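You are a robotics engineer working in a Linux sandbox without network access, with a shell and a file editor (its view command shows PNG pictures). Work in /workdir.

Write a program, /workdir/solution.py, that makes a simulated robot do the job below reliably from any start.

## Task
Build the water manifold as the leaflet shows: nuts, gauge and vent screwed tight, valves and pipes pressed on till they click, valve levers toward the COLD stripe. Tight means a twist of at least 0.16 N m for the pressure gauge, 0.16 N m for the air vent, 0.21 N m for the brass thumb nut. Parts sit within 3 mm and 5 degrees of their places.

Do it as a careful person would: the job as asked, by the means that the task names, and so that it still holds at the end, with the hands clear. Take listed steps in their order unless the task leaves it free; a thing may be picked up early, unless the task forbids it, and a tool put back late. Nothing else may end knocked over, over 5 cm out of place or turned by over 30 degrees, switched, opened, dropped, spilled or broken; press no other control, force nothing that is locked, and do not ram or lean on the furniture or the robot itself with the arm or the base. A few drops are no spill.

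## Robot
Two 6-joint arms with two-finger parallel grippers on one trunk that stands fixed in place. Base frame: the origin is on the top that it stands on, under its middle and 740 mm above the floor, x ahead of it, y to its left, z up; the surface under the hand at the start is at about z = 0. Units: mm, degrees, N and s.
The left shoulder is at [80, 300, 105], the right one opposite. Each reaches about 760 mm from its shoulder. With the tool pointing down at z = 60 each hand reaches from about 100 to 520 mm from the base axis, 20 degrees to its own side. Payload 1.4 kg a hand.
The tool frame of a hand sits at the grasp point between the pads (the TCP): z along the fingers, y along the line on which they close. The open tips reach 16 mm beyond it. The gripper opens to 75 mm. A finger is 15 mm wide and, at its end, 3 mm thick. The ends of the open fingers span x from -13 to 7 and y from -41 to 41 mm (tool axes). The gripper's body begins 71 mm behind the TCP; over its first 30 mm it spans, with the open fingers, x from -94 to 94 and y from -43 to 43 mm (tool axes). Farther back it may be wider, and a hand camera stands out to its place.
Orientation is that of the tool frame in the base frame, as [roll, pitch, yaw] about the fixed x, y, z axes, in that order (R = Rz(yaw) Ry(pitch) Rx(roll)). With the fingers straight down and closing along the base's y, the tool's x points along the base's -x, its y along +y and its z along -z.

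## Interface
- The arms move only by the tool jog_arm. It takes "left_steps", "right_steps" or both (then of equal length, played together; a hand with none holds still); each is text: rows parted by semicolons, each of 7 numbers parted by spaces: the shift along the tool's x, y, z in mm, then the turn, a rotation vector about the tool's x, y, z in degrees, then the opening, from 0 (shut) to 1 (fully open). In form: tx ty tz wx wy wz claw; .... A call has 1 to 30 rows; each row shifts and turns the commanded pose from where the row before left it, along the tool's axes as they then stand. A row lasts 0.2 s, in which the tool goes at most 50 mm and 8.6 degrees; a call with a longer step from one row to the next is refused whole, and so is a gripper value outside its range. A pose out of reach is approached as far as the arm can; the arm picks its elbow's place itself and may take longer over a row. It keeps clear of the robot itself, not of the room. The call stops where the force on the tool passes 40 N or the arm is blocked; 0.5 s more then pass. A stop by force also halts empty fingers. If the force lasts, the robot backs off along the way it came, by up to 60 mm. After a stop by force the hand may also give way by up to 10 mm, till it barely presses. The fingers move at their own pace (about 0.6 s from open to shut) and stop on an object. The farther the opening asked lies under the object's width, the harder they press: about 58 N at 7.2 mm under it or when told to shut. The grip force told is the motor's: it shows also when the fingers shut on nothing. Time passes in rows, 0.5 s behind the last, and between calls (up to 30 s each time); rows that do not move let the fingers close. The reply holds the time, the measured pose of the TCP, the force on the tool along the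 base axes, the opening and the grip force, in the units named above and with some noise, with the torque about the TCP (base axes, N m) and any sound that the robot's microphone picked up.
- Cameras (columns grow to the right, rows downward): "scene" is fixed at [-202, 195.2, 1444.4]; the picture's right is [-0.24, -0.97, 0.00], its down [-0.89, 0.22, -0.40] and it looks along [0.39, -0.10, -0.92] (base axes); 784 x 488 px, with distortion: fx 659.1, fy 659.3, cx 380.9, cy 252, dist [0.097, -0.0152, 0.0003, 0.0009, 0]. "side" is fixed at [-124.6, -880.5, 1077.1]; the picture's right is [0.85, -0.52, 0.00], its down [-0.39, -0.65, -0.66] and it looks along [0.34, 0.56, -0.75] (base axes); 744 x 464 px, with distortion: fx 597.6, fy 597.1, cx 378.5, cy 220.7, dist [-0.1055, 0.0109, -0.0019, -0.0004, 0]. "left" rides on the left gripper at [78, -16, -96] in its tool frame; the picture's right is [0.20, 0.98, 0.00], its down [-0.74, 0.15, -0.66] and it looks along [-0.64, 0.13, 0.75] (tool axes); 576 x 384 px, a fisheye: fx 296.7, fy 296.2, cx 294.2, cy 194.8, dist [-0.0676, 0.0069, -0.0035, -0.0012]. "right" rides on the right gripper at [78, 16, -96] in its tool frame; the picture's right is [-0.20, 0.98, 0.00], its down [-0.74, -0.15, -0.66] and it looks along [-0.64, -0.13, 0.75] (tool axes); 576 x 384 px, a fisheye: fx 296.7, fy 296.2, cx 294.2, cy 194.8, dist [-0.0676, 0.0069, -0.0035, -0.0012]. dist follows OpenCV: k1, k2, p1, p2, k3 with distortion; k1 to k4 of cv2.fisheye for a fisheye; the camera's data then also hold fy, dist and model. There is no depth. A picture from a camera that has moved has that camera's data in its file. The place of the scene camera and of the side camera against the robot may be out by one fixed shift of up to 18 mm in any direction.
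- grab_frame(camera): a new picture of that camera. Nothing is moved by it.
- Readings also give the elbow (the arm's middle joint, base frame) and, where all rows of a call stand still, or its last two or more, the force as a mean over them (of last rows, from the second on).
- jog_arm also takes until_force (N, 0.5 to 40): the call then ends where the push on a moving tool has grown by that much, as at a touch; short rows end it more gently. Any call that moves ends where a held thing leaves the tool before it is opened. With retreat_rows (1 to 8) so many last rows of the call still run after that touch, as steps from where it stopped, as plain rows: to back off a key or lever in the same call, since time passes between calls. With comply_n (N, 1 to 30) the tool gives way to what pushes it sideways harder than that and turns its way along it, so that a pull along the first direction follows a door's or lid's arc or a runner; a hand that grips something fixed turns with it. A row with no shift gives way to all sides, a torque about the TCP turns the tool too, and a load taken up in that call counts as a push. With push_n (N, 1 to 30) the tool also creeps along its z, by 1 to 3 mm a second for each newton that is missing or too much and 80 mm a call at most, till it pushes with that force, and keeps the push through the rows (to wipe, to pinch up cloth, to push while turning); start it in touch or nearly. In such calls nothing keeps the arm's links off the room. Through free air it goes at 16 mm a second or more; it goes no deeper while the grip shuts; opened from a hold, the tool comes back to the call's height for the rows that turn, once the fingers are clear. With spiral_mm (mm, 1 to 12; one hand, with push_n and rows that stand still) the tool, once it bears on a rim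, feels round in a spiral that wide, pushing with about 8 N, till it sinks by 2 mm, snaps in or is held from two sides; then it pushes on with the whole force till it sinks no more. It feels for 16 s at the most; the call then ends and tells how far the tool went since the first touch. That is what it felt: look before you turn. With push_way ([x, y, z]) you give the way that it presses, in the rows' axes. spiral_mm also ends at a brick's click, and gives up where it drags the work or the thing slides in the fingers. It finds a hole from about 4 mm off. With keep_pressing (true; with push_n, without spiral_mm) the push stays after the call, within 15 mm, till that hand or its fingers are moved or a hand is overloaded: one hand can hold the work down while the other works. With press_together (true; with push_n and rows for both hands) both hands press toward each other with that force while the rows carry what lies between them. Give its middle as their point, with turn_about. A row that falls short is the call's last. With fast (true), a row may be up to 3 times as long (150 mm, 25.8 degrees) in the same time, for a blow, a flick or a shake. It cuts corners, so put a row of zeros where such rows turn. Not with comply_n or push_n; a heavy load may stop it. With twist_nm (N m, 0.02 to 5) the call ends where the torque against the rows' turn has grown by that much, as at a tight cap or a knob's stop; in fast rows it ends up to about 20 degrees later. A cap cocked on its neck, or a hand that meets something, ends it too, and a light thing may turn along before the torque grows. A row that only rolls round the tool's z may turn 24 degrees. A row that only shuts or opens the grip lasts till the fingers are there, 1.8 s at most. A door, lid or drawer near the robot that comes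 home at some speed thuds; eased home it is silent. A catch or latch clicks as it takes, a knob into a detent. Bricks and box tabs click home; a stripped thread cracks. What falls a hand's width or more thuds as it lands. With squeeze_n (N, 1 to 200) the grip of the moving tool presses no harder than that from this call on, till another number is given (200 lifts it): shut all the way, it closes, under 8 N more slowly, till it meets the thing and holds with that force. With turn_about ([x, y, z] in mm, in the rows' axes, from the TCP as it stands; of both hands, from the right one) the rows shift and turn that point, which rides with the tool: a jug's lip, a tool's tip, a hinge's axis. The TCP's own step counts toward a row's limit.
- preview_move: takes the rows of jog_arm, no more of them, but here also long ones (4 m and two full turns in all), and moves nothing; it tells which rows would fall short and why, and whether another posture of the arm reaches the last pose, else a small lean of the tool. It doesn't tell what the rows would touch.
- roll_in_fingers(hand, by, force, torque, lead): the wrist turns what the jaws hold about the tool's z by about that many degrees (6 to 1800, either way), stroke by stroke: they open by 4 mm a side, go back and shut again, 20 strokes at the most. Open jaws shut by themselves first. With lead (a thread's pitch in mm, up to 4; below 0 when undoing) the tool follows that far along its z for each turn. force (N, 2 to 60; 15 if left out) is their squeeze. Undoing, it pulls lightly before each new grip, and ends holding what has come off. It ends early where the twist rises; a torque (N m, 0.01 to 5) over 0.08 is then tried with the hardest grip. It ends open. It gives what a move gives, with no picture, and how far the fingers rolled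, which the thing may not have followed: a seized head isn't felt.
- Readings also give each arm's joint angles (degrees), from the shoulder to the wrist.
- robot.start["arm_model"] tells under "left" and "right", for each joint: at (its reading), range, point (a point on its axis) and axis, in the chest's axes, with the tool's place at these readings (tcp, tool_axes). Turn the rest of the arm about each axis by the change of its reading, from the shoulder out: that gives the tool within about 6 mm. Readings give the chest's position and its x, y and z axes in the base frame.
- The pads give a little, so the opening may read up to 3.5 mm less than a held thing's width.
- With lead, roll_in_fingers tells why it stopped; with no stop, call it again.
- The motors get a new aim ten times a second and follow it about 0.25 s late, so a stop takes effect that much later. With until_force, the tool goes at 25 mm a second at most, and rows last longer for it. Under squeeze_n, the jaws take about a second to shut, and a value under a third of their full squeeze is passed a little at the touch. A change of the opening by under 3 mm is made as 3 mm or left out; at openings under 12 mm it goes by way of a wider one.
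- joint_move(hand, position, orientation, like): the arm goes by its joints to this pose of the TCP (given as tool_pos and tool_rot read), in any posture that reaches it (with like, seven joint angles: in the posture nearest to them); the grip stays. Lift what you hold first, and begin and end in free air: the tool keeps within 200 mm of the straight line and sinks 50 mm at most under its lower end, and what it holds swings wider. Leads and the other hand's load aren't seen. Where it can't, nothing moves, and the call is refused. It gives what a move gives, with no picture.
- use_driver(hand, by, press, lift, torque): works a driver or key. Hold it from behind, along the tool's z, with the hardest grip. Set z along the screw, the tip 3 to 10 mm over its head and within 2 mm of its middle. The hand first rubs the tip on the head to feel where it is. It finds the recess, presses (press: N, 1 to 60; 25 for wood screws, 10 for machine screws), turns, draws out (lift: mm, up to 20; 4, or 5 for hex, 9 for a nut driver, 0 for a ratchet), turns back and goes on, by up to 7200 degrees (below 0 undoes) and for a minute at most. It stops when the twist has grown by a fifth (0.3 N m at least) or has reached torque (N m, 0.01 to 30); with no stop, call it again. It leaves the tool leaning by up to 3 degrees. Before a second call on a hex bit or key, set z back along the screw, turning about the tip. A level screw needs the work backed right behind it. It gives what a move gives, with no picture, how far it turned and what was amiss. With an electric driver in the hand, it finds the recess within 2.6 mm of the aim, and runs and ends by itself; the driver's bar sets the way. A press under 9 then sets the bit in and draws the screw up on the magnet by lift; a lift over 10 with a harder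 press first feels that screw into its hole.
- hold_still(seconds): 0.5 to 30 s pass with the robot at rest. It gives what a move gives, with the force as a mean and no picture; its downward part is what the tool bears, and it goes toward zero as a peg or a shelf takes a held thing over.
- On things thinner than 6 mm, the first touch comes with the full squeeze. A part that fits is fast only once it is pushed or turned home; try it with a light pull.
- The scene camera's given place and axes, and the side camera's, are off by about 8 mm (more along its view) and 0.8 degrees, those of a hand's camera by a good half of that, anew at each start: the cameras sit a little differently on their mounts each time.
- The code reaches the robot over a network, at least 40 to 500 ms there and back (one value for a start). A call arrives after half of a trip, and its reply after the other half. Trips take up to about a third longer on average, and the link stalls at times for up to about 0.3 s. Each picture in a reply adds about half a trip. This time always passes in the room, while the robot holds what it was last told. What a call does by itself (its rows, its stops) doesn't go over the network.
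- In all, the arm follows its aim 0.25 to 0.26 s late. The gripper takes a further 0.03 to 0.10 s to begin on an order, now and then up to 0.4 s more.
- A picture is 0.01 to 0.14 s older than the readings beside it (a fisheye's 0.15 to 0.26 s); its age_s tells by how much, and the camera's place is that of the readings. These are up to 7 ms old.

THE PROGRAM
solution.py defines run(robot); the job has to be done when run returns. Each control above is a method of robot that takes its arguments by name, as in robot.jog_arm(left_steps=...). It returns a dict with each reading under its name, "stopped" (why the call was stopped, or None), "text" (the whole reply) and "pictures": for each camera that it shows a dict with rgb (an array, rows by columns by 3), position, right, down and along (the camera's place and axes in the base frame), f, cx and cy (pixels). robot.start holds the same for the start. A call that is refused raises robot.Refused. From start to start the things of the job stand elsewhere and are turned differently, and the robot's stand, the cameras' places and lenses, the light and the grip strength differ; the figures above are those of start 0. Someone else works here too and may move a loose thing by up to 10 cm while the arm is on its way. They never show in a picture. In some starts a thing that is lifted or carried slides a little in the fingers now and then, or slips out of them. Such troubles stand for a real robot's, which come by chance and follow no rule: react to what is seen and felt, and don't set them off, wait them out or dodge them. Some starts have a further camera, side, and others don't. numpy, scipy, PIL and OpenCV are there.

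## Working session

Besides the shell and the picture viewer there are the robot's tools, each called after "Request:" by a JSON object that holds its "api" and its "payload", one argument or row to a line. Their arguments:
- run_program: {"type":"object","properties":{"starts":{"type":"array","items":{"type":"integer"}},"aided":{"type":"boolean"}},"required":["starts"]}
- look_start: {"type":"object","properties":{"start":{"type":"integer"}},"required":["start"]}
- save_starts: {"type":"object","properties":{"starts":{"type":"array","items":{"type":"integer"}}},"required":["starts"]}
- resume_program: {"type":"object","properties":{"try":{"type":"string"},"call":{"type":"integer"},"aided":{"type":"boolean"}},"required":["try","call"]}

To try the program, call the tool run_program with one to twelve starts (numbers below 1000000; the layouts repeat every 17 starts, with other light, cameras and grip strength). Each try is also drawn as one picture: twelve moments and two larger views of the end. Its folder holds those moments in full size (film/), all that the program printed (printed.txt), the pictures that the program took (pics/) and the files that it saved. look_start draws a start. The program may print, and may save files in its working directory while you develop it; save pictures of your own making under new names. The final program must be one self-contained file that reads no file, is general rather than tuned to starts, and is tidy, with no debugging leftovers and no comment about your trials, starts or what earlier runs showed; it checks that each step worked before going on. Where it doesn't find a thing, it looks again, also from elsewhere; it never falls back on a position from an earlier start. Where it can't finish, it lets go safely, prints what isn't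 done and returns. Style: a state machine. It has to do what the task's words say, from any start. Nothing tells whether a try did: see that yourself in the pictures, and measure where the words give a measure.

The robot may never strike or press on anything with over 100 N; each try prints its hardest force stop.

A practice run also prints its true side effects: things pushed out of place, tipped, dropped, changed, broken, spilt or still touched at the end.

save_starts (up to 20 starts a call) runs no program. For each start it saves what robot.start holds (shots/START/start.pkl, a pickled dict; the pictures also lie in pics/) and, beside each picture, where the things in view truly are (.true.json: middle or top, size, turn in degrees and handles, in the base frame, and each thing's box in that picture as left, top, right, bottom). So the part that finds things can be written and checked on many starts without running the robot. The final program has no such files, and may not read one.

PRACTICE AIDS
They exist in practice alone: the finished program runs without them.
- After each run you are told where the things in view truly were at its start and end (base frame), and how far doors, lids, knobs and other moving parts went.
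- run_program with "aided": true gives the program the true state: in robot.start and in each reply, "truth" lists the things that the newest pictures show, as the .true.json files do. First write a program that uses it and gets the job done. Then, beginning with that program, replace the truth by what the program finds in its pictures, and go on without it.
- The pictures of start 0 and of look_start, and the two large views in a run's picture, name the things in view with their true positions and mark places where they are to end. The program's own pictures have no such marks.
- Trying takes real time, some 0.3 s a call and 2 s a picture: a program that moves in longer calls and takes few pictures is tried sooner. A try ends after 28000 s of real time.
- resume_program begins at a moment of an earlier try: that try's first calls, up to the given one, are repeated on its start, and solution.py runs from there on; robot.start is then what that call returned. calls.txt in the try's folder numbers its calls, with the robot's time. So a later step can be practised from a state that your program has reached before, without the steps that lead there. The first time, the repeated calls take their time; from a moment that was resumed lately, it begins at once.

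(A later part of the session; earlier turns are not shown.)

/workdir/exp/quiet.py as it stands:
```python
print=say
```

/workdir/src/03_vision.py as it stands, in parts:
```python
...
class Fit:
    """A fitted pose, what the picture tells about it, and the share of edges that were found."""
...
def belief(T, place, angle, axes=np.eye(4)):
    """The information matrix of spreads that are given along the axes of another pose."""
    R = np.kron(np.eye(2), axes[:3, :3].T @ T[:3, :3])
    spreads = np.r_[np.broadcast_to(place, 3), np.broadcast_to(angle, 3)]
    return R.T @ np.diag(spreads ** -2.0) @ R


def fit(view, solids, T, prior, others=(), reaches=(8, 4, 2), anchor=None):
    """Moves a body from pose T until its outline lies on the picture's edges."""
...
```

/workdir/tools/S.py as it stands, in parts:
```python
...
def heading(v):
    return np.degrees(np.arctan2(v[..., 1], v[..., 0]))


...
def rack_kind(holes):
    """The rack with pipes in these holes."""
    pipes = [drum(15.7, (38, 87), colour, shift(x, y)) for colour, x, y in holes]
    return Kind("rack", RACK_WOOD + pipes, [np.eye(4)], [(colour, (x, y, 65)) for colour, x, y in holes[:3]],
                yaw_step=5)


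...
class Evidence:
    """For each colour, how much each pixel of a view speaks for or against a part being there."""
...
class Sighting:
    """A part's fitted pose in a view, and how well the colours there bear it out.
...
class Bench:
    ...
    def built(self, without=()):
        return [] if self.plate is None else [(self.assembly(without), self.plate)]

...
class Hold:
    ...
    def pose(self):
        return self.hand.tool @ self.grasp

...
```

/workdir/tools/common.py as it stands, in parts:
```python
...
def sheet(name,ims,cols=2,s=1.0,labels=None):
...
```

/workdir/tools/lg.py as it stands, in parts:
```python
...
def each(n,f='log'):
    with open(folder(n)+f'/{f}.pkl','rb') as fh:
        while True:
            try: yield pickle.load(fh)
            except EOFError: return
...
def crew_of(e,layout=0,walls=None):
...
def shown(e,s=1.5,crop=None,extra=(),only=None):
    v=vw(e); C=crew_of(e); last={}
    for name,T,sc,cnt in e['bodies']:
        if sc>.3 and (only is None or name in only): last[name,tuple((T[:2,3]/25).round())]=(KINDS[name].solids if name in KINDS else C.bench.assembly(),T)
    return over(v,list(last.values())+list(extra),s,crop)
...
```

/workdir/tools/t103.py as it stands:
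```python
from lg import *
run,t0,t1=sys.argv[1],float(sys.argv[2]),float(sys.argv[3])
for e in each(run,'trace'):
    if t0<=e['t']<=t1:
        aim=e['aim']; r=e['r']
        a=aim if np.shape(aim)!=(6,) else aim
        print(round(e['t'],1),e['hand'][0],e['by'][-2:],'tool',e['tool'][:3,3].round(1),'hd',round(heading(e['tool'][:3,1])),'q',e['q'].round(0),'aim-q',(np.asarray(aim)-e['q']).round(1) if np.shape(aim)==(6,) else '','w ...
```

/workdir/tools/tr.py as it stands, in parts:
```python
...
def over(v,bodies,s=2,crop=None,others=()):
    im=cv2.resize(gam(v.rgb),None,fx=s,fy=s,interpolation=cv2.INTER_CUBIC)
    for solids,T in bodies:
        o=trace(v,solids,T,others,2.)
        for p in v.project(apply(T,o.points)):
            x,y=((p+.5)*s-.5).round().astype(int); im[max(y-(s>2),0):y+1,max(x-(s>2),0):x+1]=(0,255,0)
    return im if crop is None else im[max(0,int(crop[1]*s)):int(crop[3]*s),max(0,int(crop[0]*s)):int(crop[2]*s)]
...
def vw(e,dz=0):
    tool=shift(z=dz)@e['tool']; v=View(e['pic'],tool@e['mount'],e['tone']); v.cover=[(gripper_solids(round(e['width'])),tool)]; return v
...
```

```bash
cd /workdir; for r in "368 382" "432 445" "458 471" "549 562" "570 583"; do python tools/t103.py 022_start356 $r | cut -c1-190; echo; done; cat > tools/t116.py <<'E'
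from lg import *
ims=[];labs=[]
for e in each('022_start356'):
    if e['n'] in (46,51,52,53,54,55,63,64,65,66):
        ims.append(shown(e,1.0,only=('clamp','nut'))); labs.append(f"{e['n']} t{e['t']:.0f}")
sheet('a',ims[:9],3,0.85,labs)
E
python tools/t116.py
```

```text
372.0 l ['go', 'follow'] tool [316.1 516.1  59.9] hd 48 q [-34.  15. 103.  59.  89. -75.] aim-q  w 74.7 F [0.2, -0.4, 1.5]  []
374.9 l ['take', 'settle'] tool [306.6 509.4  33.7] hd 49 q [-32.  17. 106.  57.  91. -73.] aim-q  w 41.9 F [1.2, 2.3, 1.3]  []
376.0 l ['take', 'glide'] tool [306.2 508.9  25.2] hd 49 q [-32.  18. 108.  55.  91. -73.] aim-q  w 41.9 F [2.9, 0.7, 7.1]  []
377.0 l ['take', 'glide'] tool [305.9 509.4  24.8] hd 49 q [-32.  18. 108.  55.  92. -72.] aim-q  w 41.9 F [1.6, -0.5, 7.6]  []
378.2 l ['withdraw', 'relax'] tool [306.3 509.3  25.5] hd 49 q [-32.  18. 108.  55.  92. -72.] aim-q  w 41.9 F [-0.9, -0.9, 1.5]  []
379.2 l ['withdraw', 'set_opening'] tool [306.3 509.3  25.5] hd 49 q [-32.  18. 108.  55.  92. -72.] aim-q  w 41.9 F [0.7, 0.6, 2.3]  []
380.8 l ['withdraw', 'glide'] tool [306.2 507.4  32.8] hd 49 q [-32.  17. 106.  57.  91. -73.] aim-q  w 41.9 F [0.1, -0.7, -1.8]  []

432.8 l ['go', 'follow'] tool [300.3 507.7  87.2] hd 70 q [-43.  11. 101.  64.  72. -61.] aim-q  w 75.0 F [2.4, 4.6, 0.8]  []
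435.1 l ['go', 'follow'] tool [318.7 513.8  65.7] hd 49 q [-42.  11. 106.  57.  69. -83.] aim-q  w 75.0 F [-0.7, 0.5, 1.3]  []
438.2 l ['take', 'settle'] tool [313.4 501.4  36.3] hd 49 q [-41.  13. 109.  55.  71. -80.] aim-q  w 41.9 F [0.1, 0.5, 1.4]  []
439.6 l ['take', 'glide'] tool [313.5 501.1  25.7] hd 49 q [-41.  14. 111.  53.  71. -80.] aim-q  w 41.9 F [-0.7, 0.3, 8.9]  []
440.6 l ['take', 'glide'] tool [313.6 501.1  25.7] hd 49 q [-40.  14. 111.  53.  71. -80.] aim-q  w 41.9 F [-1.6, -0.4, 6.8]  []
441.8 l ['withdraw', 'relax'] tool [313.8 500.9  26.6] hd 49 q [-41.  14. 111.  53.  71. -80.] aim-q  w 41.9 F [0.7, 0.2, 2.7]  []
442.8 l ['withdraw', 'set_opening'] tool [313.8 501.   26.5] hd 49 q [-41.  14. 111.  53.  71. -80.] aim-q  w 41.9 F [0.9, 0.9, 3.1]  []
444.4 l ['withdraw', 'glide'] tool [314.6 502.   35.8] hd 49 q [-41.  14. 108.  55.  71. -80.] aim-q  w 41.9 F [0.2, -0.9, -3.1]  []

461.2 l ['go', 'follow'] tool [303.5 519.5  62.6] hd -131 q [-40.  13. 103.  65. 108. 100.] aim-q  w 75.0 F [-1.6, -0.7, -1.2]  []
463.9 l ['take', 'settle'] tool [301.3 512.8  35.3] hd -131 q [-38.  16. 106.  62. 111. 102.] aim-q  w 41.9 F [-3.6, -1.5, 0.4]  []
465.1 l ['take', 'glide'] tool [301.8 513.3  26.1] hd -131 q [-38.  16. 108.  60. 111. 102.] aim-q  w 41.9 F [0.1, -1.0, 5.7]  []
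466.1 l ['take', 'glide'] tool [301.9 513.1  26. ] hd -131 q [-38.  16. 108.  60. 111. 102.] aim-q  w 41.9 F [0.1, -0.5, 6.8]  []
467.3 l ['withdraw', 'relax'] tool [302.  513.2  26.6] hd -131 q [-38.  16. 108.  60. 111. 102.] aim-q  w 41.9 F [1.6, 1.5, 2.3]  []
468.3 l ['withdraw', 'set_opening'] tool [301.9 513.1  26.6] hd -131 q [-38.  16. 108.  60. 111. 102.] aim-q  w 41.9 F [0.1, 0.2, 3.5]  []
469.9 l ['withdraw', 'glide'] tool [301.3 512.2  34.8] hd -131 q [-38.  16. 106.  62. 111. 102.] aim-q  w 41.9 F [-0.4, 0.7, -1.5]  []

550.8 l ['go', 'follow'] tool [311.  516.5  69. ] hd -133 q [-53.  12. 107.  58.  80.  85.] aim-q  w 75.0 F [0.1, 0.4, 1.8]  []
552.0 l ['go', 'follow'] tool [310.8 516.3  67.9] hd -133 q [-53.  12. 107.  58.  80.  85.] aim-q  w 75.0 F [0.1, -0.1, 1.4]  []
554.8 l ['take', 'settle'] tool [306.9 508.2  37.2] hd -131 q [-52.  15. 110.  56.  81.  87.] aim-q  w 41.9 F [0.2, 1.8, 0.8]  []
556.1 l ['take', 'glide'] tool [306.9 507.6  26.1] hd -131 q [-52.  16. 112.  53.  81.  87.] aim-q  w 41.9 F [-0.1, 1.9, 6.7]  []
557.1 l ['take', 'glide'] tool [306.9 507.2  26.2] hd -132 q [-52.  16. 112.  53.  81.  87.] aim-q  w 41.9 F [0.5, 1.3, 6.5]  []
558.3 l ['withdraw', 'relax'] tool [306.9 507.1  26.7] hd -132 q [-52.  16. 112.  53.  81.  87.] aim-q  w 41.9 F [0.1, 0.4, 1.7]  []
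559.3 l ['withdraw', 'set_opening'] tool [307.  507.2  26.7] hd -132 q [-52.  16. 112.  53.  81.  87.] aim-q  w 41.9 F [0.9, 0.8, 1.8]  []
560.9 l ['withdraw', 'glide'] tool [307.3 507.8  37.8] hd -132 q [-52.  15. 110.  56.  81.  87.] aim-q  w 41.9 F [0.6, -0.5, -1.2]  []

572.4 l ['go', 'follow'] tool [279.8 522.1  87.5] hd 69 q [-48.   9. 102.  65.  71. -66.] aim-q  w 75.0 F [-0.6, -1.8, -2.1]  []
574.8 l ['go', 'follow'] tool [297.1 530.8  68.2] hd 49 q [-47.  10. 105.  60.  69. -88.] aim-q  w 75.0 F [0.1, 0.5, 1.7]  []
578.2 l ['take', 'settle'] tool [293.6 520.7  37.4] hd 49 q [-45.  14. 109.  57.  71. -86.] aim-q  w 41.9 F [0.2, 1.4, 1.3]  []
579.6 l ['take', 'glide'] tool [293.6 519.5  22.4] hd 49 q [-45.  14. 111.  54.  71. -86.] aim-q  w 41.9 F [0.1, 0.7, 5.0]  []
580.8 l ['take', 'set_opening'] tool [292.4 518.2  20.7] hd 49 q [-45.  14. 112.  54.  71. -86.] aim-q  w 21.1 F [-1.0, -0.2, 4.1]  []
582.4 l ['take', 'glide'] tool [294.5 520.5  37.2] hd 49 q [-45.  14. 108.  57.  71. -86.] aim-q  w 21.1 F [-0.8, 0.2, -1.7]  []
```

View /workdir/v/a.png

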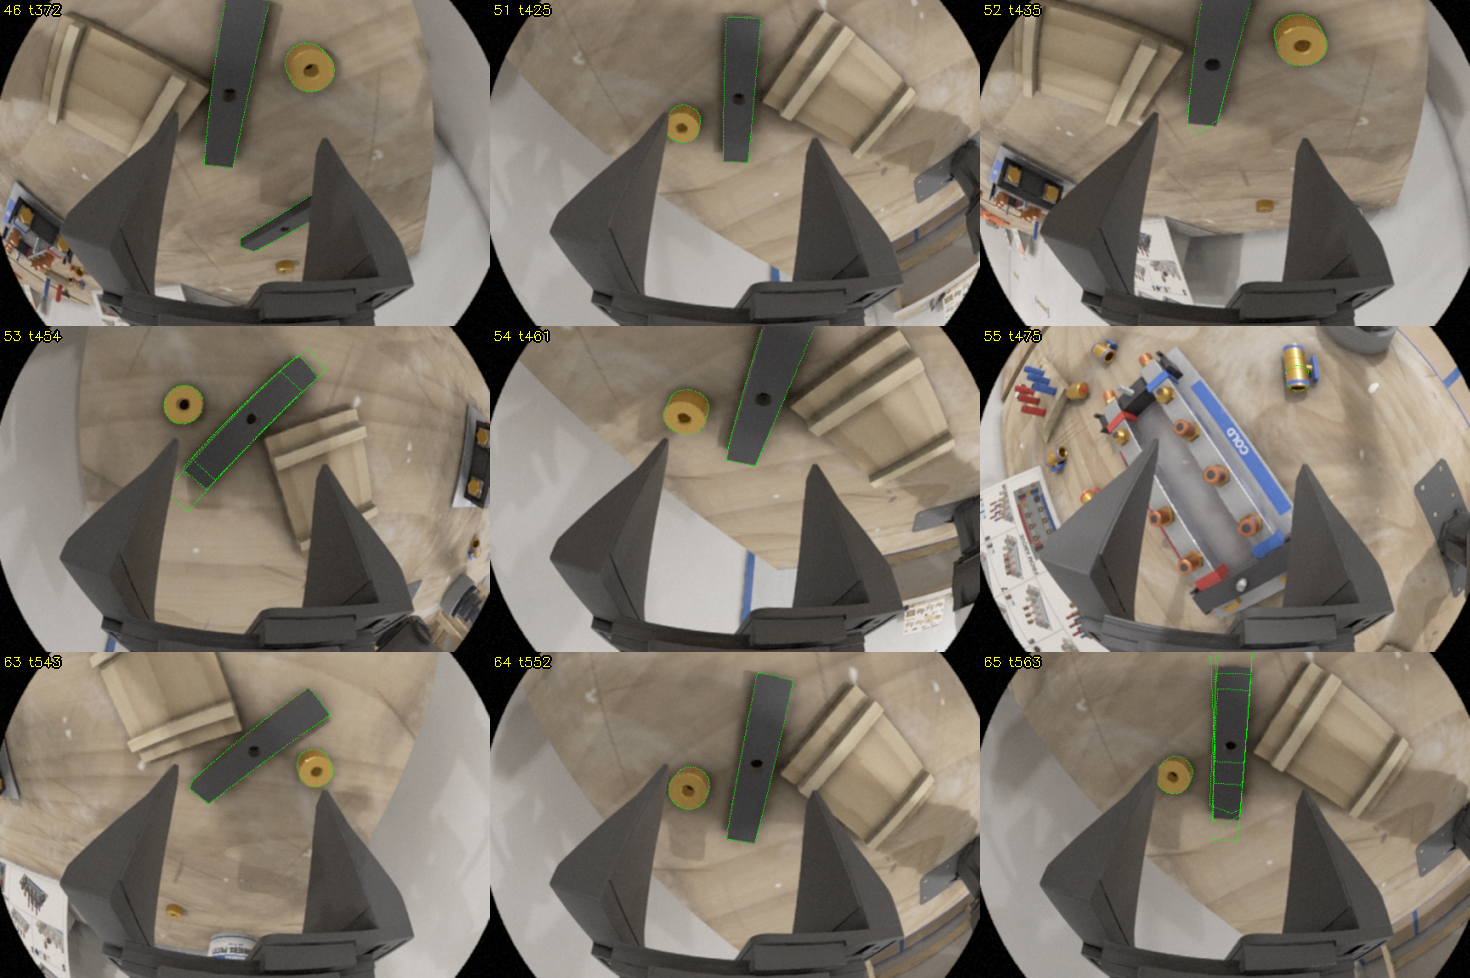

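```bash
cd /workdir; awk -F'[][]' '$2>=120 && $2<=450' runs/022_start341/say.txt | cut -c1-220
```

```text
[122] SEARCH right lacking ['red bar'] -> CHOOSE
[126] SEARCH right lacking ['red bar'] -> CHOOSE
[131] SEARCH right lacking ['red bar'] -> CHOOSE
[137]    anchor False
[141] SEARCH left lacking [] -> CHOOSE
[141]    stock blue valve [472, 65, 11] 0.61, clamp [482, 236, 6] 0.62, red valve [138, 113, 11] 0.66, clamp [584, -41, 38] 0.28, blue bar [463, 416, 27] 0.57, red valve [205, -145, 11] 0.68, blue valve [479, -71, 11] 0.
[141] INSPECT 0:red bar ([435.3, 346.0, 27.2], 0.54)
[145] PICK 0:red bar ([435.3, 345.7, 27.2], 0.74)
[145]    route left grip 3  tilt 0 finish 1 onward 1
[158]    ! ['pick', 'take', 'glide'] stopped in row 6 (left hand): the held thing left the tool; the commanded pose is now the measured one
[158]   ## Setback the red bar does not come up 
[158] Setback in state PICK: the red bar does not come up
[158] RECOVER 0:red bar 
[167]    anchor False
[167] SEARCH left lacking ['red bar'] -> CHOOSE
[167] INSPECT 0:red bar ([436.5, 334.6, 27.3], 0.44)
[172] PICK 0:red bar ([437.3, 334.2, 27.3], 0.67)
[172]    route left grip 5  tilt 20 finish 2 onward 2
[186]    #24 took q0.67 [437.3, 334.0, 27.4] width 25.7 F [-0.9, 1.0, -6.8]
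[186] CARRY 0:red bar 
[186]    #25 feel 0.56 [-0.1, -0.2, -0.1] [-0.1, 0.0, 0.1]
[186] ENTER 0:red bar 
[191]    #26 feel 0.52 [-0.1, 0.0, -0.1] [0.1, -0.1, -0.1]
[191]    #26 seat [('assembly', 0.85, 332)] [1.9, 0.0, -0.3, 0.2, -0.1, -0.1]
[198]    peck [0.4, -5.7, 19.3] tilt 21 F [0.0, 1.6, 2.4]
[200]    laid False [0.3, -8.2, 14.0]
[208]    peck [-0.4, -5.2, 17.3] tilt 21 F [1.0, 1.8, 1.9]
[210]    laid False [0.5, -3.5, 13.8]
[218]    peck [-0.3, -2.8, 16.4] tilt 20 F [-0.6, 2.1, -0.5]
[220]    laid False [0.0, -1.9, 14.3]
[228]    peck [-0.0, -2.1, 15.6] tilt 20 F [1.1, 1.3, 0.6]
[229]    laid False [0.1, -1.3, 13.9]
[231]   ## Setback the red bar does not go onto its seat 
[231] Setback in state ENTER: the red bar does not go onto its seat
[231] RECOVER 0:red bar 
[232] CARRY 0:red bar 
[232]    #27 feel 0.56 [0.9, -0.1, -0.4] [0.1, -4.2, -0.0]
[232] ENTER 0:red bar 
[234]    #28 feel 0.56 [-0.0, -0.1, -0.0] [-0.0, -0.0, 0.1]
[234]    #28 seat [('assembly', 0.85, 311)] [1.3, -0.4, -0.2, 0.2, -0.1, -0.1]
[242]    peck [0.1, 2.9, 10.4] tilt 15 F [1.3, 1.0, -2.4]
[243]    laid True [-0.2, -0.2, 1.1]
[248] CHECK 0:red bar 
[248]    #29 seat [('assembly', 0.74, 649)] [-0.5, -0.0, -0.2, 0.1, -0.1, 0.1]
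[248]    placed? fit 0.67 n395 share 0.36 vis 0.68 [-0.3, -0.2, 0.8, 0.2, -0.0, -0.3] turned 0 fast True
[248] INSPECT 1:blue bar ([462.2, 414.5, 27.7], 0.76)
[252] PICK 1:blue bar ([463.0, 415.0, 27.4], 0.76)
[252]    route left grip 3  tilt 0 finish 0 onward 0
[265]    #31 took q0.76 [462.5, 415.3, 27.6] width 25.7 F [-0.9, -0.8, -6.4]
[265] CARRY 1:blue bar 
[265]    #32 feel 0.52 [-1.0, -0.1, -0.4] [0.0, -0.4, 0.1]
[265] ENTER 1:blue bar 
[270]    #33 feel 0.58 [-0.0, -0.1, -0.0] [0.2, -0.1, 0.1]
[270]    #33 seat [('assembly', 0.72, 691)] [-0.5, 0.3, 0.3, 0.2, 0.0, -0.0]
[277]    peck [-1.0, -0.4, 11.8] tilt 1 F [0.5, 0.4, -2.5]
[279]    laid True [0.0, -0.1, 0.4]
[284] CHECK 1:blue bar 
[284]    #34 seat [('assembly', 0.73, 734)] [0.1, -0.4, 0.3, 0.1, 0.1, 0.0]
[284]    placed? fit 0.71 n356 share 0.39 vis 0.70 [0.1, -0.6, 0.6, 0.0, -0.1, -0.1] turned 0 fast True
[284] PICK 2:clamp ([481.6, 235.6, 5.9], 0.91)
[284]    route left grip 4  tilt 0 finish 0 onward 0
[295]    #35 took q0.91 [481.3, 235.2, 5.9] width 21.1 F [-0.9, 0.3, -2.1]
[295] CARRY 2:clamp 
[295]    #36 feel 0.77 [-2.6, 0.4, -0.1] [-0.6, -0.1, 0.1]
[295] ENTER 2:clamp 
[302]    #37 feel 0.92 [1.7, -0.1, -0.0] [-0.2, -1.1, 0.2]
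[302]    #37 seat [('assembly', 0.58, 976)] [-0.6, -0.6, 1.3, 0.1, 0.5, 0.2]
[306]    peck [-2.1, -0.6, 22.0] tilt 1 F [3.4, -0.7, 11.3]
[314]    peck [-1.1, -0.9, 22.0] tilt 1 F [2.1, -1.6, 10.7]
[319]    peck [-0.1, -0.5, 22.0] tilt 1 F [4.0, 0.0, 11.2]
[325]    peck [0.9, 0.5, 11.1] tilt 1 F [0.4, 0.9, 1.0]
[326]    laid True [0.1, 1.1, -1.4]
[330] CHECK 2:clamp 
[330]    #38 seat [('assembly', 0.53, 1127)] [-0.3, -0.3, 0.9, 0.4, 0.5, 0.1]
[330]    placed? fit 0.67 n88 share 0.85 vis 1.00 [-1.1, -0.3, -0.8, -0.2, -0.1, 0.2] turned 0 fast True
[330] PICK 3:clamp ([420.0, 563.1, 12.1], 0.65)
[330]    route left grip 48  tilt 15 finish 999 onward 83
[337] INSPECT 3:clamp ([420.0, 563.1, 12.1], 0.65)
[343]   ## Setback the clamp is not made out 
[343] Setback in state INSPECT: the clamp is not made out
[343] RECOVER 3:clamp 
[343] INSPECT 3:clamp ([420.0, 563.1, 12.1], 0.65)
[346] PICK 3:clamp ([420.6, 562.3, 13.8], 0.65)
[346]    route left grip 57  tilt 9 finish 999 onward 85
[368]   ## Setback the fingers did not get hold of the clamp 
[368] Setback in state PICK: the fingers did not get hold of the clamp
[368] RECOVER 3:clamp 
[368] INSPECT 3:clamp ([583.7, -40.6, 37.7], 0.28)
[376] INSPECT 3:clamp ([420.6, 562.3, 13.8], 0.0)
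[383] PICK 3:clamp ([421.3, 574.0, 18.1], 0.51)
[383]    route left grip 25  tilt 18 finish 5 onward 5
[402]    #45 took q0.52 [419.2, 570.5, 18.7] width 20.7 F [0.5, 1.0, -2.0]
[402] CARRY 3:clamp 
[402]    #46 feel 0.38 [-1.2, 0.2, 0.9] [-0.4, -0.4, 0.1]
[402] ENTER 3:clamp 
[405]    ! ['go_above', 'go', 'follow'] stopped in row 6 (left hand): the held thing left the tool; the commanded pose is now the measured one
[405]   ## Setback the left arm did not get there: stopped in row 6 (left hand): the held thing left the tool; the commanded pose is now the measured one 
[405] Setback in state ENTER: the left arm did not get there: stopped in row 6 (left hand): the held thing left the tool; the commanded pose is now the measured one
[405] RECOVER 3:clamp 
[413]    anchor False
[413] SEARCH left lacking [] -> CHOOSE
[413]    stock blue valve [471, 64, 11] 0.73, red valve [138, 113, 11] 0.66, red valve [205, -145, 11] 0.68, blue valve [478, -71, 12] 0.68, blue valve [506, -5, 11] 0.55, red valve [579, -237, 11] 0.64, vent [486, -205,
[413] PICK 3:clamp ([288.2, 143.0, 58.9], 0.64)
[413]    route left grip 51  tilt 27 finish 999 onward 83
[422] INSPECT 3:clamp ([471.5, 483.6, 10.8], 0.43)
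[426] PICK 3:clamp ([473.0, 479.9, 17.7], 0.58)
[426]    route left grip 5  tilt 5 finish 2 onward 2
[439]    #50 took q0.58 [473.0, 479.9, 17.7] width 21.1 F [2.7, 0.7, -0.5]
[439] CARRY 3:clamp 
[439]    #51 feel 0.60 [-1.5, -0.6, 1.3] [0.8, -0.5, 0.1]
[439] ENTER 3:clamp 
[445]    #52 feel 0.64 [2.8, -0.1, -0.5] [0.2, -1.3, 0.2]
[445]    #52 seat [('assembly', 0.62, 1055)] [0.3, 0.2, -0.2, 0.4, 0.3, 0.1]
```

```bash
cd /workdir; awk -F'[][]' '$2>=1370 && $2<=1480 || $2>=1884 && $2<=2020' runs/022_start343/say.txt | cut -c1-200
```

```text
[1371] CHECK 9:red valve 
[1371]    #107 seat [('assembly', 0.62, 1219), ('red bar', 0.5, 353)] [-0.2, 0.2, 0.8, -0.3, -0.0, 0.1]
[1371]    placed? fit 0.71 n97 share 0.79 vis 1.00 [-0.5, -0.9, 1.3, 0.2, 0.1, 0.6] turned 0 fast True
[1371] PICK 10:red valve ([562.5, -777.0, 12.6], 0.81)
[1371] INSPECT 10:red valve ([562.5, -777.0, 12.6], 0.81)
[1376] PICK 10:red valve ([564.5, -777.3, 11.6], 0.81)
[1376] DRAG 10:red valve 
[1388]    stroke lag -0.3 off [4.5, -7.6, 10.2] w 0.0 turned 0 M 0.02 {} 
[1389]    dragged 9 [515.1, -730.6, 11.6]
[1389] INSPECT 10:red valve ([515.1, -730.6, 11.6], 0.0)
[1400] PICK 10:red valve ([511.8, -725.0, 12.2], 0.72)
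[1400]   ## Setback there is no way to grip the red valve 
[1400] Setback in state PICK: there is no way to grip the red valve
[1400] RECOVER 10:red valve 
[1400] INSPECT 10:red valve ([511.8, -725.0, 12.2], 0.72)
[1412] PICK 10:red valve ([513.0, -727.3, 12.5], 0.72)
[1412]   ## Setback there is no way to grip the red valve 
[1412] Setback in state PICK: there is no way to grip the red valve
[1412] RECOVER 10:red valve 
[1412] INSPECT 10:red valve ([513.0, -727.3, 12.5], 0.72)
[1423] PICK 10:red valve ([512.0, -725.3, 12.3], 0.72)
[1423]   ## Setback there is no way to grip the red valve 
[1423] Setback in state PICK: there is no way to grip the red valve
[1423] RECOVER 10:red valve 
[1423] INSPECT 10:red valve ([512.0, -725.3, 12.3], 0.72)
[1426] PICK 10:red valve ([512.6, -725.8, 12.6], 0.78)
[1426]   ## Setback there is no way to grip the red valve 
[1426] Setback in state PICK: there is no way to grip the red valve
[1426] RECOVER 10:red valve 
[1426] INSPECT 10:red valve ([512.6, -725.8, 12.6], 0.78)
[1437] PICK 10:red valve ([514.4, -728.0, 15.3], 0.78)
[1437]    route right grip 124 [-13.0, 0.0, -24.0] tilt 48 finish 999 onward 21
[1453]    #114 took q0.80 [514.8, -731.5, 16.4] width 36.4 F [7.0, -10.8, -1.1]
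[1453] CARRY 10:red valve 
[1453]    #115 feel 0.53 [3.3, 0.0, 7.5] [-0.2, 0.1, -1.4]
[1453]    stop at [270.0, -560.0, 0.0]
[1457]    ! ['go_above', 'go', 'follow'] heard: thud | stopped in row 15 (right hand): the held thing left the tool; the commanded pose is now the measured one
[1457]   ## Setback the right arm did not get there: stopped in row 15 (right hand): the held thing left the tool; the commanded pose is now the measured one 
[1457] Setback in state CARRY: the right arm did not get there: stopped in row 15 (right hand): the held thing left the tool; the commanded pose is now the measured one
[1457] RECOVER 10:red valve 
[1467]    anchor False
[1467] SEARCH right lacking [] -> CHOOSE
[1467]    stock blue valve [176, -650, 12] 0.79, blue valve [605, -539, 11] 0.56, blue valve [193, -775, 11] 0.50, red valve [395, -666, 51] 0.62 | rack True
[1467] PICK 10:red valve ([394.8, -666.0, 51.4], 0.62)
[1467]    route right grip 181  tilt 16 finish 999 onward 46
[1885] CHECK 14:red pipe 
[1885]    #160 seat [('assembly', 0.61, 477), ('red valve', 0.56, 81)] [-0.7, -0.2, -0.1, -0.1, -0.2, -0.4]
[1885]    placed? fit 0.90 n57 share 0.86 vis 1.00 [-0.0, -0.1, -0.5, 0.2, -0.1, -0.3] turned 0 fast True
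[1885] PICK 15:red pipe ([420.4, -602.5, 48.0], 0.45)
[1885]    route right grip 5  tilt 10 finish 2 onward 2
[1890] INSPECT 15:red pipe ([420.4, -602.5, 48.0], 0.45)
[1892]   ## Setback the red pipe is not made out 
[1892] Setback in state INSPECT: the red pipe is not made out
[1892] RECOVER 15:red pipe 
[1892] INSPECT 15:red pipe ([420.4, -602.5, 48.0], 0.45)
[1901] PICK 15:red pipe ([418.2, -599.0, 48.0], 0.45)
[1901]    route right grip 7  tilt 10 finish 2 onward 2
[1913]    #164 took q0.45 [418.2, -599.0, 48.0] width 14.4 F [1.4, -1.3, 0.9]
[1913] CARRY 15:red pipe 
[1913]    #165 feel 0.64 [-2.2, -0.0, -1.3] [-0.6, -1.3, 0.5]
[1913] ENTER 15:red pipe 
[1917]    #166 feel 0.62 [0.4, 0.1, -0.4] [-0.0, 0.1, 0.1]
[1917]    #166 seat [('assembly', 0.6, 639), ('red valve', 0.61, 76)] [-0.2, -0.2, 0.4, 0.1, 0.0, -0.0]
[1921]    peck [-0.2, -0.8, 7.2] tilt 8 F [-0.3, -1.0, 0.6]
[1923]    exert 22 tool [345.7, -366.8, 126.9] F [-2.6, 0.2, 20.5]
[1924]    ! ['press', 'bear_down', 'exert'] heard: snap | stops so far: 3, the hardest at 44 N
[1924]    exert 29 tool [344.8, -366.3, 121.6] F [-0.2, -0.8, 26.5]
[1925]    exert 0 tool [345.9, -367.2, 128.7] F [1.0, 0.0, 2.9]
[1925]    pressed True [0.1, 0.5, -0.6]
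[1929] CHECK 15:red pipe 
[1929]    #167 seat [('assembly', 0.6, 754), ('red valve', 0.59, 77)] [-0.1, -0.1, -0.1, 0.1, -0.1, 0.2]
[1929]    placed? fit 0.92 n45 share 0.89 vis 1.00 [0.4, -0.1, -0.1, -0.1, 0.2, -0.2] turned 0 fast True
[1929] PICK 17:blue pipe ([370.8, -543.5, 48.0], 0.45)
[1929]    route right grip 7  tilt 10 finish 2 onward 2
[1940]    #168 took q0.58 [371.4, -544.2, 48.0] width 14.8 F [0.0, 0.4, -2.1]
[1940] CARRY 17:blue pipe 
[1940]    #169 feel 0.89 [-0.7, -0.2, -0.6] [0.2, -0.5, -0.1]
[1940] ENTER 17:blue pipe 
[1944]    #170 feel 0.83 [-0.1, 0.0, -0.2] [-0.1, -0.2, -0.0]
[1944]    #170 seat [('assembly', 0.68, 580), ('blue valve', 0.58, 79)] [-0.4, 0.7, -0.6, -0.0, 0.1, -0.1]
[1950]    peck [-0.5, 0.1, 7.1] tilt 10 F [0.9, -0.6, 1.6]
[1952]    exert 22 tool [402.7, -293.0, 132.5] F [0.1, -0.3, 19.9]
[1954]    ! ['press', 'bear_down', 'exert'] heard: snap | stops so far: 3, the hardest at 44 N
[1954]    exert 29 tool [402.1, -293.0, 128.7] F [-2.3, -0.5, 23.3]
[1955]    exert 0 tool [403.0, -293.0, 134.1] F [2.8, -0.6, 1.6]
[1955]    pressed True [-0.2, 0.0, -0.0]
[1959] CHECK 17:blue pipe 
[1959]    #171 seat [('assembly', 0.64, 673), ('blue valve', 0.54, 80)] [0.2, -0.1, -0.2, 0.1, 0.1, -0.1]
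[1959]    placed? fit 0.83 n54 share 0.83 vis 1.00 [0.4, 0.7, -0.1, 0.1, 0.0, -0.1] turned 0 fast True
[1959] PICK 16:red pipe ([421.0, -653.5, 48.0], 0.58)
[1959]    route right grip 8  tilt 20 finish 3 onward 3
[1963] INSPECT 16:red pipe ([421.0, -653.5, 48.0], 0.58)
[1968]   ## Setback the red pipe is not made out 
[1968] Setback in state INSPECT: the red pipe is not made out
[1968] RECOVER 16:red pipe 
[1968] INSPECT 16:red pipe ([421.0, -653.5, 48.0], 0.58)
[1979] PICK 16:red pipe ([419.8, -658.7, 48.0], 0.45)
[1979]    route right grip 8  tilt 20 finish 3 onward 3
[1998]   ## Setback the fingers did not get hold of the red pipe 
[1998] Setback in state PICK: the fingers did not get hold of the red pipe
[1998] RECOVER 16:red pipe 
[1998] INSPECT 16:red pipe ([419.8, -658.7, 48.0], 0.0)
[2003]   ## Setback the red pipe is not made out 
[2003] Setback in state INSPECT: the red pipe is not made out
[2003] RECOVER 16:red pipe 
[2003] PICK 18:blue pipe ([371.3, -604.1, 48.0], 0.45)
[2003]    route right grip 7  tilt 10 finish 2 onward 2
[2014]    #177 took q0.45 [375.4, -593.7, 48.0] width 14.4 F [-1.7, 1.2, -1.0]
[2014] CARRY 18:blue pipe 
[2014]    #178 feel 0.85 [0.2, -0.1, -0.6] [-0.1, -0.1, 0.4]
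[2014] ENTER 18:blue pipe 
[2019]    #179 feel 0.77 [0.3, -0.1, -0.2] [0.1, 0.0, 0.0]
[2019]    #179 seat [('assembly', 0.65, 717), ('blue valve', 0.55, 66)] [0.0, 0.1, -0.5, -0.0, 0.0, 0.3]
```

```bash
cd /workdir; cat > tools/t117.py <<'E'
from lg import *
ims=[];labs=[]
for e in each('022_start343'):
    if e['n'] in (161,162,163,172,173,174,175,176,177):
        v=vw(e); C=crew_of(e); racked=[p for p in C.bench.loose if p.hole]
        kind=rack_kind(tuple(sorted(p.hole for p in racked)))
        ev=Evidence(v); T=C.bench.rack
        s0=Sighting(ev,kind,Fit(T,None))
        s=Sighting(ev,kind,fit(v,kind.solids,T,belief(T,(15,15,2),(.5,.5,2)),C.bench.built(),(10,6,3,2)))
        print(e['n'],round(e['t']),len(racked),T[:3,3].round(1),round(heading(T[:3,0]),1),'vis %.2f'%s0.visible,'fit %.2f n%d share %.2f'%(s.fit.score,s.fit.count,s.share),s.pose[:3,3].round(1),round(heading(s.pose[:3,0]),1),[(b[0],round(b[2],2)) for b in e['bodies']][:5])
        ims.append(over(v,[(kind.solids,T)],1)); labs.append(f"{e['n']} t{e['t']:.0f}")
sheet('a',ims[:9],3,0.85,labs)
E
python tools/t117.py
```

```text
161 1890 5 [ 396.4 -602.2    0. ] -90.8 vis 0.76 fit 0.41 n131 share 0.75 [ 394.6 -599.3   -1.2] -90.8 [('assembly', 0.41)]
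162 1892 5 [ 396.4 -602.2    0. ] -90.8 vis 0.97 fit 0.29 n121 share 0.38 [ 394.6 -599.6    0.5] -91.0 [('assembly', 0.29)]
163 1901 5 [ 396.4 -602.2    0. ] -90.8 vis 0.90 fit 0.45 n129 share 0.79 [ 394.2 -598.8   -0.8] -90.6 [('assembly', 0.45)]
172 1963 3 [ 396.2 -598.9    0. ] -89.2 vis 0.75 fit 0.39 n110 share 0.24 [ 396.7 -599.4    0.2] -89.0 [('assembly', 0.39)]
173 1968 3 [ 396.2 -598.9    0. ] -89.2 vis 0.94 fit 0.44 n77 share 0.40 [ 396.1 -598.6   -0.2] -89.0 [('assembly', 0.44)]
174 1979 3 [ 396.2 -598.9    0. ] -89.2 vis 0.90 fit 0.47 n83 share 0.88 [ 395.3 -603.9   -0.2] -89.5 [('assembly', 0.47)]
175 1985 3 [ 395.3 -603.9    0. ] -89.5 vis 0.65 fit 0.47 n110 share 0.25 [ 397.5 -600.1   -0.2] -89.0 [('assembly', 0.47)]
176 2003 3 [ 395.3 -603.9    0. ] -89.5 vis 0.92 fit 0.39 n101 share 0.41 [ 399.1 -593.1   -0.3] -89.3 [('assembly', 0.39)]
177 2007 3 [ 395.3 -603.9    0. ] -89.5 vis 1.00 fit 0.51 n141 share 0.45 [ 399.4 -593.    -0.9] -88.4 [('assembly', 0.51)]
```

View /workdir/v/a.png

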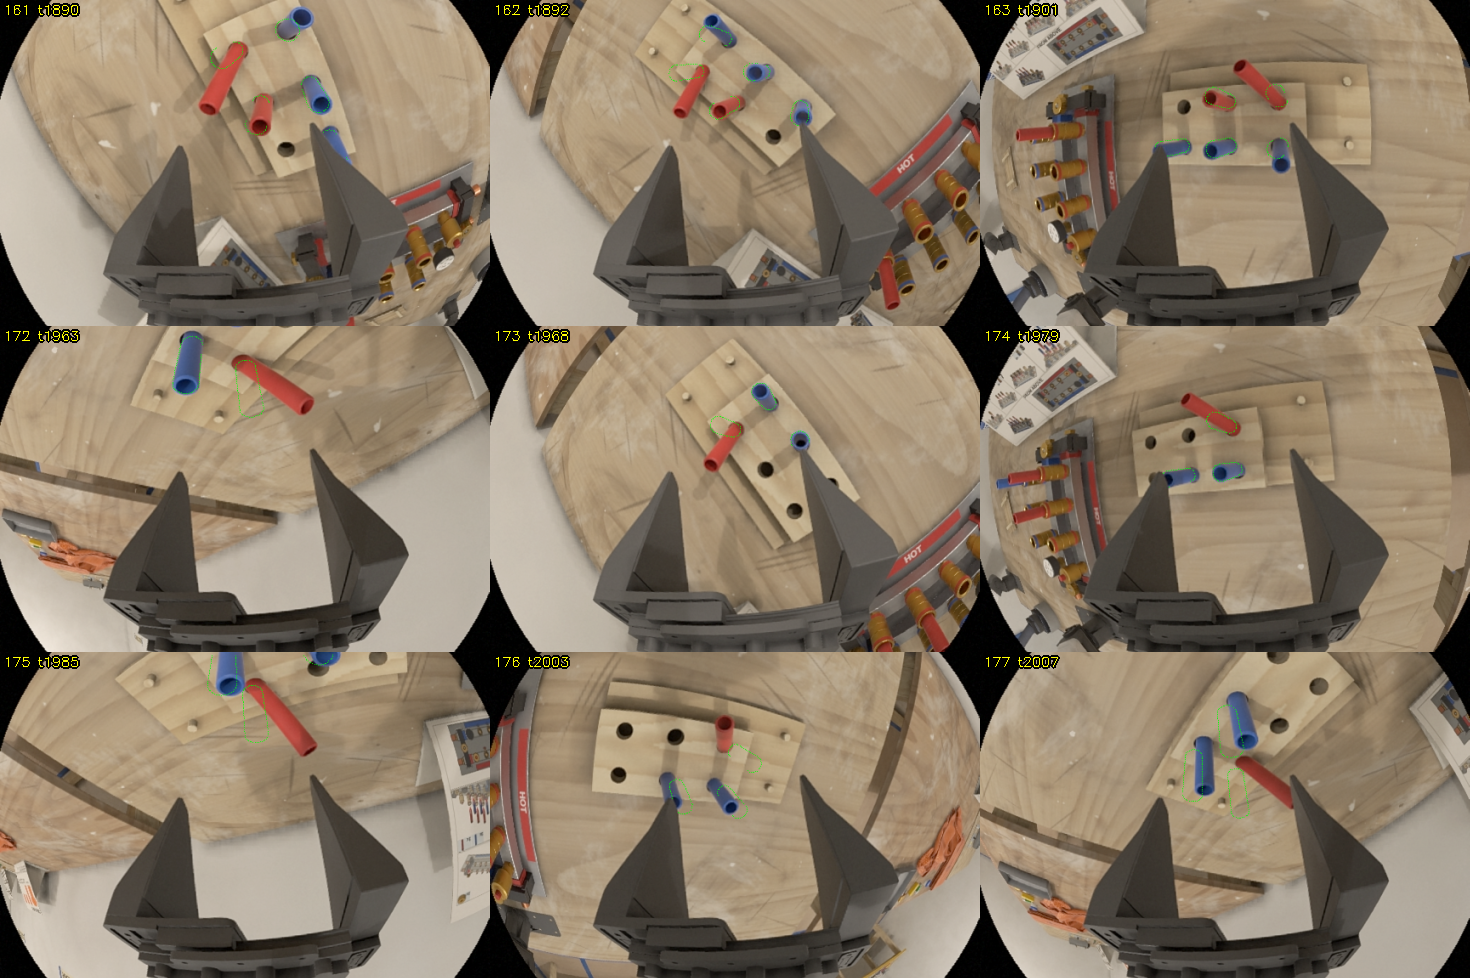

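```bash
cd /workdir; python tools/t103.py 022_start345 405 495 | cut -c1-200; cat src/02_arm.py
```

```text
405.4 l ['peck', 'glide'] tool [433.   -2.6  81.6] hd 110 q [39. 48. 44. 77. 97. 57.] aim-q  w 26.9 F [7.8, -6.0, 3.7]  []
409.6 l ['screw_on', 'sweep'] tool [436.4   2.   81.2] hd 0 q [ 41.  51.  40.  79.  81. -49.] aim-q  w 26.9 F [2.6, -3.6, 1.9]  []
410.9 l ['withdraw', 'relax'] tool [436.2   2.   80.9] hd 1 q [ 41.  52.  38.  81.  82. -49.] aim-q  w 26.9 F [-11.2, 8.7, -5.3]  []
412.1 l ['withdraw', 'set_opening'] tool [437.6   0.3  81.3] hd 1 q [ 41.  52.  38.  80.  82. -49.] aim-q  w 46.9 F [2.6, -2.1, 1.8]  []
413.7 l ['withdraw', 'glide'] tool [437.1   0.9  94. ] hd 0 q [ 41.  48.  42.  78.  82. -49.] aim-q  w 46.9 F [5.6, -4.6, 2.0]  []
419.8 l ['go', 'follow'] tool [433.7   0.3 131.2] hd 123 q [37. 43. 43. 81. 96. 70.] aim-q  w 75.0 F [2.5, -2.1, 1.1]  []
422.7 l ['screw_down', 'settle'] tool [435.1  -3.3 100.7] hd 125 q [39. 45. 45. 79. 98. 72.] aim-q  w 47.9 F [-4.8, 5.0, -1.4]  []
424.1 l ['screw_down', 'glide'] tool [440.4  -6.7  85.9] hd 125 q [39. 50. 39. 81. 98. 73.] aim-q  w 47.9 F [-7.1, 5.7, -2.6]  []
429.5 l ['stroke', 'sweep'] tool [435.6  -4.1  83.4] hd -17 q [ 42.  51.  39.  81.  78. -66.] aim-q  w 25.2 F [-15.1, 10.0, -3.3]  []
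433.4 l ['screw_down', 'sweep'] tool [437.   -9.   82.4] hd 124 q [39. 51. 39. 82. 98. 72.] aim-q  w 48.3 F [7.9, -7.2, 2.5]  []
438.9 l ['stroke', 'sweep'] tool [439.5   0.4  79.4] hd -18 q [ 41.  51.  40.  81.  79. -67.] aim-q  w 26.7 F [4.6, -6.2, 2.6]  []
442.7 l ['screw_down', 'sweep'] tool [442.  -11.3  84.1] hd 124 q [39. 51. 38. 81. 98. 72.] aim-q  w 47.8 F [-1.6, 0.7, -0.7]  []
448.3 l ['stroke', 'sweep'] tool [456.5  -6.1  83.3] hd -20 q [ 41.  52.  37.  79.  80. -70.] aim-q  w 0.0 F [2.9, -1.0, -1.3]  []
449.5 l ['withdraw', 'relax'] tool [465.3 -12.8  88.1] hd -20 q [ 41.  53.  33.  79.  80. -70.] aim-q  w 0.0 F [-6.3, 5.9, -3.7]  []
450.7 l ['withdraw', 'set_opening'] tool [476.2 -20.   92. ] hd -20 q [ 41.  54.  32.  78.  81. -70.] aim-q  w 47.4 F [-0.8, 2.0, -2.1]  []
452.5 l ['withdraw', 'glide'] tool [462.9  -9.3 101.5] hd -19 q [ 41.  48.  40.  76.  81. -69.] aim-q  w 47.8 F [4.3, -3.4, 2.4]  []
458.5 l ['go', 'follow'] tool [434.7  -1.  129.4] hd 123 q [37. 44. 42. 81. 96. 70.] aim-q  w 74.6 F [1.4, -0.4, 0.5]  []
461.3 l ['screw_down', 'settle'] tool [441.7  -9.7 101.4] hd 126 q [39. 49. 39. 81. 99. 73.] aim-q  w 47.8 F [-2.1, 3.3, -0.9]  []
463.9 l ['screw_down', 'settle'] tool [438.9  -9.  100.9] hd 125 q [39. 48. 41. 80. 98. 73.] aim-q  w 47.8 F [-0.6, 1.2, 1.3]  []
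465.1 l ['withdraw', 'relax'] tool [443.7 -13.  105.5] hd 125 q [39. 49. 38. 81. 98. 73.] aim-q  w 47.8 F [-4.8, 4.6, -3.2]  []
466.1 l ['withdraw', 'set_opening'] tool [443.8 -13.  105.6] hd 125 q [39. 49. 38. 81. 98. 73.] aim-q  w 47.8 F [-4.3, 4.3, -3.2]  []
467.7 l ['withdraw', 'glide'] tool [440.2 -10.  116.1] hd 125 q [39. 45. 43. 79. 98. 73.] aim-q  w 47.8 F [5.3, -4.4, 2.6]  []
469.7 l ['go', 'follow'] tool [438.1  -2.1 131.9] hd 129 q [ 41.  42.  44.  80. 107.  79.] aim-q  w 74.6 F [3.9, -3.8, 2.2]  []
472.4 l ['screw_down', 'settle'] tool [439.3 -11.5 101.2] hd 131 q [ 43.  46.  44.  79. 109.  82.] aim-q  w 47.8 F [-5.0, 5.9, -2.4]  []
475.0 l ['screw_down', 'settle'] tool [437.5  -9.8 100.1] hd 130 q [ 43.  45.  46.  78. 109.  82.] aim-q  w 47.8 F [-5.4, 6.0, -3.2]  []
476.4 l ['screw_down', 'glide'] tool [437.9 -12.4  86. ] hd 130 q [ 43.  50.  40.  82. 108.  82.] aim-q  w 47.8 F [-4.3, 4.0, -1.3]  []
482.7 l ['stroke', 'sweep'] tool [442.   -1.3  84.9] hd -27 q [ 38.  49.  42.  81.  69. -80.] aim-q  w 26.5 F [-21.4, 16.3, -6.7]  []
486.7 l ['screw_down', 'sweep'] tool [438.4  -9.4  85. ] hd 130 q [ 42.  49.  42.  81. 109.  81.] aim-q  w 47.6 F [-4.3, 4.0, -1.8]  []
492.4 l ['stroke', 'sweep'] tool [442.5  -2.6  84.4] hd -28 q [ 38.  49.  42.  81.  69. -81.] aim-q  w 25.0 F [-8.4, 6.4, 0.8]  []


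# -------------------------------------------------------------------------------- kinematics

SIDE = {"left": 1, "right": -1}
LIMITS = np.array([[-148, 173], [-88, 118], [17, 175], [-88, 88], [2, 178], [-118, 118]], float)
UPPER_ARM, FOREARM, FOREARM_BEND = 264.0, np.hypot(245, 60), np.degrees(np.arctan2(60, 245))
WRIST_LINK = 73.9
TOOL = np.array([44.0, 0.0, 166.3])
MAST = np.array([-15.0, 0.0])
HOME = np.array([0.0, 25.0, 75.0, 81.0, 90.0, 0.0])
LINK_MASSES = ((1, 1.3, (0, 0, 130)), (2, 1.0, (-50, 0, 130)), (3, 0.45, (0, 0, 50)),
               (4, 0.4, (0, 0, 20)), (5, 0.75, (5, 0, 75)))


def shoulder(side):
    return np.array([60.0, 300.0 * side, 105.0])


def link_frames(side, q):
    """The poses of the six links and of the tool."""
    q = np.moveaxis(np.asarray(q, float), -1, 0)
    steps = (shift(*shoulder(side)) @ turn("z", -side * q[0]),
             shift(20) @ turn("y", q[1]),
             shift(z=UPPER_ARM) @ turn("y", q[2]),
             shift(-60, 0, 245) @ turn("y", q[3]),
             shift(z=WRIST_LINK) @ turn("x", -side * (q[4] - 90)),
             turn("z", -side * q[5]),
             shift(*TOOL))
    return list(itertools.accumulate(steps, np.matmul))


def forward(side, q):
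    return link_frames(side, q)[-1]


def inverse(side, T):
    """The joint angles for tool poses; NaN where they are well out of reach."""
    wrist = T[..., :3, 3] - T[..., :3, :3] @ TOOL - shoulder(side)
    azimuth = heading(wrist)
    R = turn("z", -azimuth) @ T
    lean = -np.degrees(np.arcsin(np.clip(R[..., 1, 2], -1, 1)))
    pitch = np.arctan2(R[..., 0, 2], R[..., 2, 2]) % (2 * np.pi)
    roll = heading((turn("x", -lean) @ turn("y", -np.degrees(pitch)) @ R)[..., 0])
    r = norm(wrist[..., :2]) - 20 - WRIST_LINK * np.sin(pitch)
    h = wrist[..., 2] - WRIST_LINK * np.cos(pitch)
    cosine = (r * r + h * h - UPPER_ARM ** 2 - FOREARM ** 2) / (2 * UPPER_ARM * FOREARM)
    bend = np.arccos(np.where(np.abs(cosine) < 1.05, np.clip(cosine, -1, 1), np.nan))
    q2 = np.degrees(np.arctan2(r, h)
                    - np.arctan2(FOREARM * np.sin(bend), UPPER_ARM + FOREARM * np.cos(bend)))
    q3 = np.degrees(bend) + FOREARM_BEND
    return np.stack([-side * azimuth, q2, q3, np.degrees(pitch) - q2 - q3,
                     90 - side * lean, -side * roll], -1)


def margin(q):
    """How far the joints are from their nearest limit."""
    return np.nan_to_num(np.minimum(q - LIMITS[:, 0], LIMITS[:, 1] - q).min(-1), nan=-99.0)


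def joint_axes(side, frames):
    signs = (-side, 1, 1, 1, -side, -side)
    return np.array([s * F[:3, k] for F, k, s in zip(frames, (2, 1, 1, 1, 0, 2), signs)])


def jacobian(side, q, point):
    """How a point of the tool moves (m) and turns when each joint turns by 1 rad."""
    frames = link_frames(side, q)
    axes, pivots = joint_axes(side, frames), np.array([F[:3, 3] for F in frames[:6]])
    return np.c_[np.cross(axes, (apply(frames[6], point) - pivots) / 1000), axes]


def gravity_torque(side, q):
    frames = link_frames(side, q)
    axes, pivots = joint_axes(side, frames), np.array([F[:3, 3] for F in frames[:6]])
    torque = np.zeros(6)
    for link, mass, centre in LINK_MASSES:
        arm = (apply(frames[link], centre) - pivots)[:link + 1] / 1000
        torque[:link + 1] += 9.81 * mass * (arm[:, 1] * -axes[:link + 1, 0]
                                            + arm[:, 0] * axes[:link + 1, 1])
    return torque


class Arm:
    """An arm as it truly is: its joints' zeros, its stand and its tool's length are a little off."""

    USUAL = np.array([-0.15, 0.25, -0.2, 0, -0.2, 0.15, 0, 0.8, 1.8, 0, -0.65, -1.4])
    SPREAD = np.array([0.35, 0.6, 0.45, 2.3, 0.8, 1.8, 1.5, 1.2, 1.5, 0.4, 0.55, 0.7])
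    FLEX = np.array([0, 0.02, 0.13, 0, 0, 0])
    PLAY = np.array([0.13, 0, 0, 0.14, 0.14, 0.14])

    def __init__(self, side, errors=USUAL):
        self.side, self.tip = side, shift(z=errors[11])
        self.zeros = errors[:6] + self.sag(HOME, 0.0)
        tilt = turned_about(shoulder(side), np.r_[errors[9:11], 0])
        astray = tilt @ forward(side, HOME + self.zeros) @ self.tip - forward(side, HOME)
        self.stand = shift(*(errors[6:9] * [1, side, 1] - astray[:3, 3])) @ tilt
        self.offsets, self.wariness = errors[:6], 0.0

    def sag(self, q, slack):
        """How far the links lie from their motors; slack is the first joint's, from -1 to 1."""
        torque = gravity_torque(self.side, q)
        return self.FLEX * torque + self.PLAY * np.r_[slack, np.tanh(torque[1:] / 0.1)]

    def frames(self, q):
        """World poses of the links and the tool for many joint readings, good for planning."""
        return [self.stand @ F for F in link_frames(self.side, q + self.zeros)]

    def solve(self, T):
        """Joint readings for many world poses of the tool, good for planning."""
        return inverse(self.side, inv(self.stand) @ T @ inv(self.tip)) - self.zeros

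    def room(self, q):
        """How far the joints are from their nearest limit, or the wrist from meeting the forearm."""
        return np.fmin(margin(q), 92.5 - self.offsets[3] - 0.1 * q[..., 1] - q[..., 3])

    def reach(self, T):
        return self.room(self.solve(T))

    def tool(self, q, slack=0.0):
        return self.stand @ forward(self.side, q + self.offsets + self.sag(q, slack)) @ self.tip

    def exact(self, T, slack=0.0):
        q = self.solve(T)
        return q + self.zeros - self.offsets - self.sag(q, slack)
```

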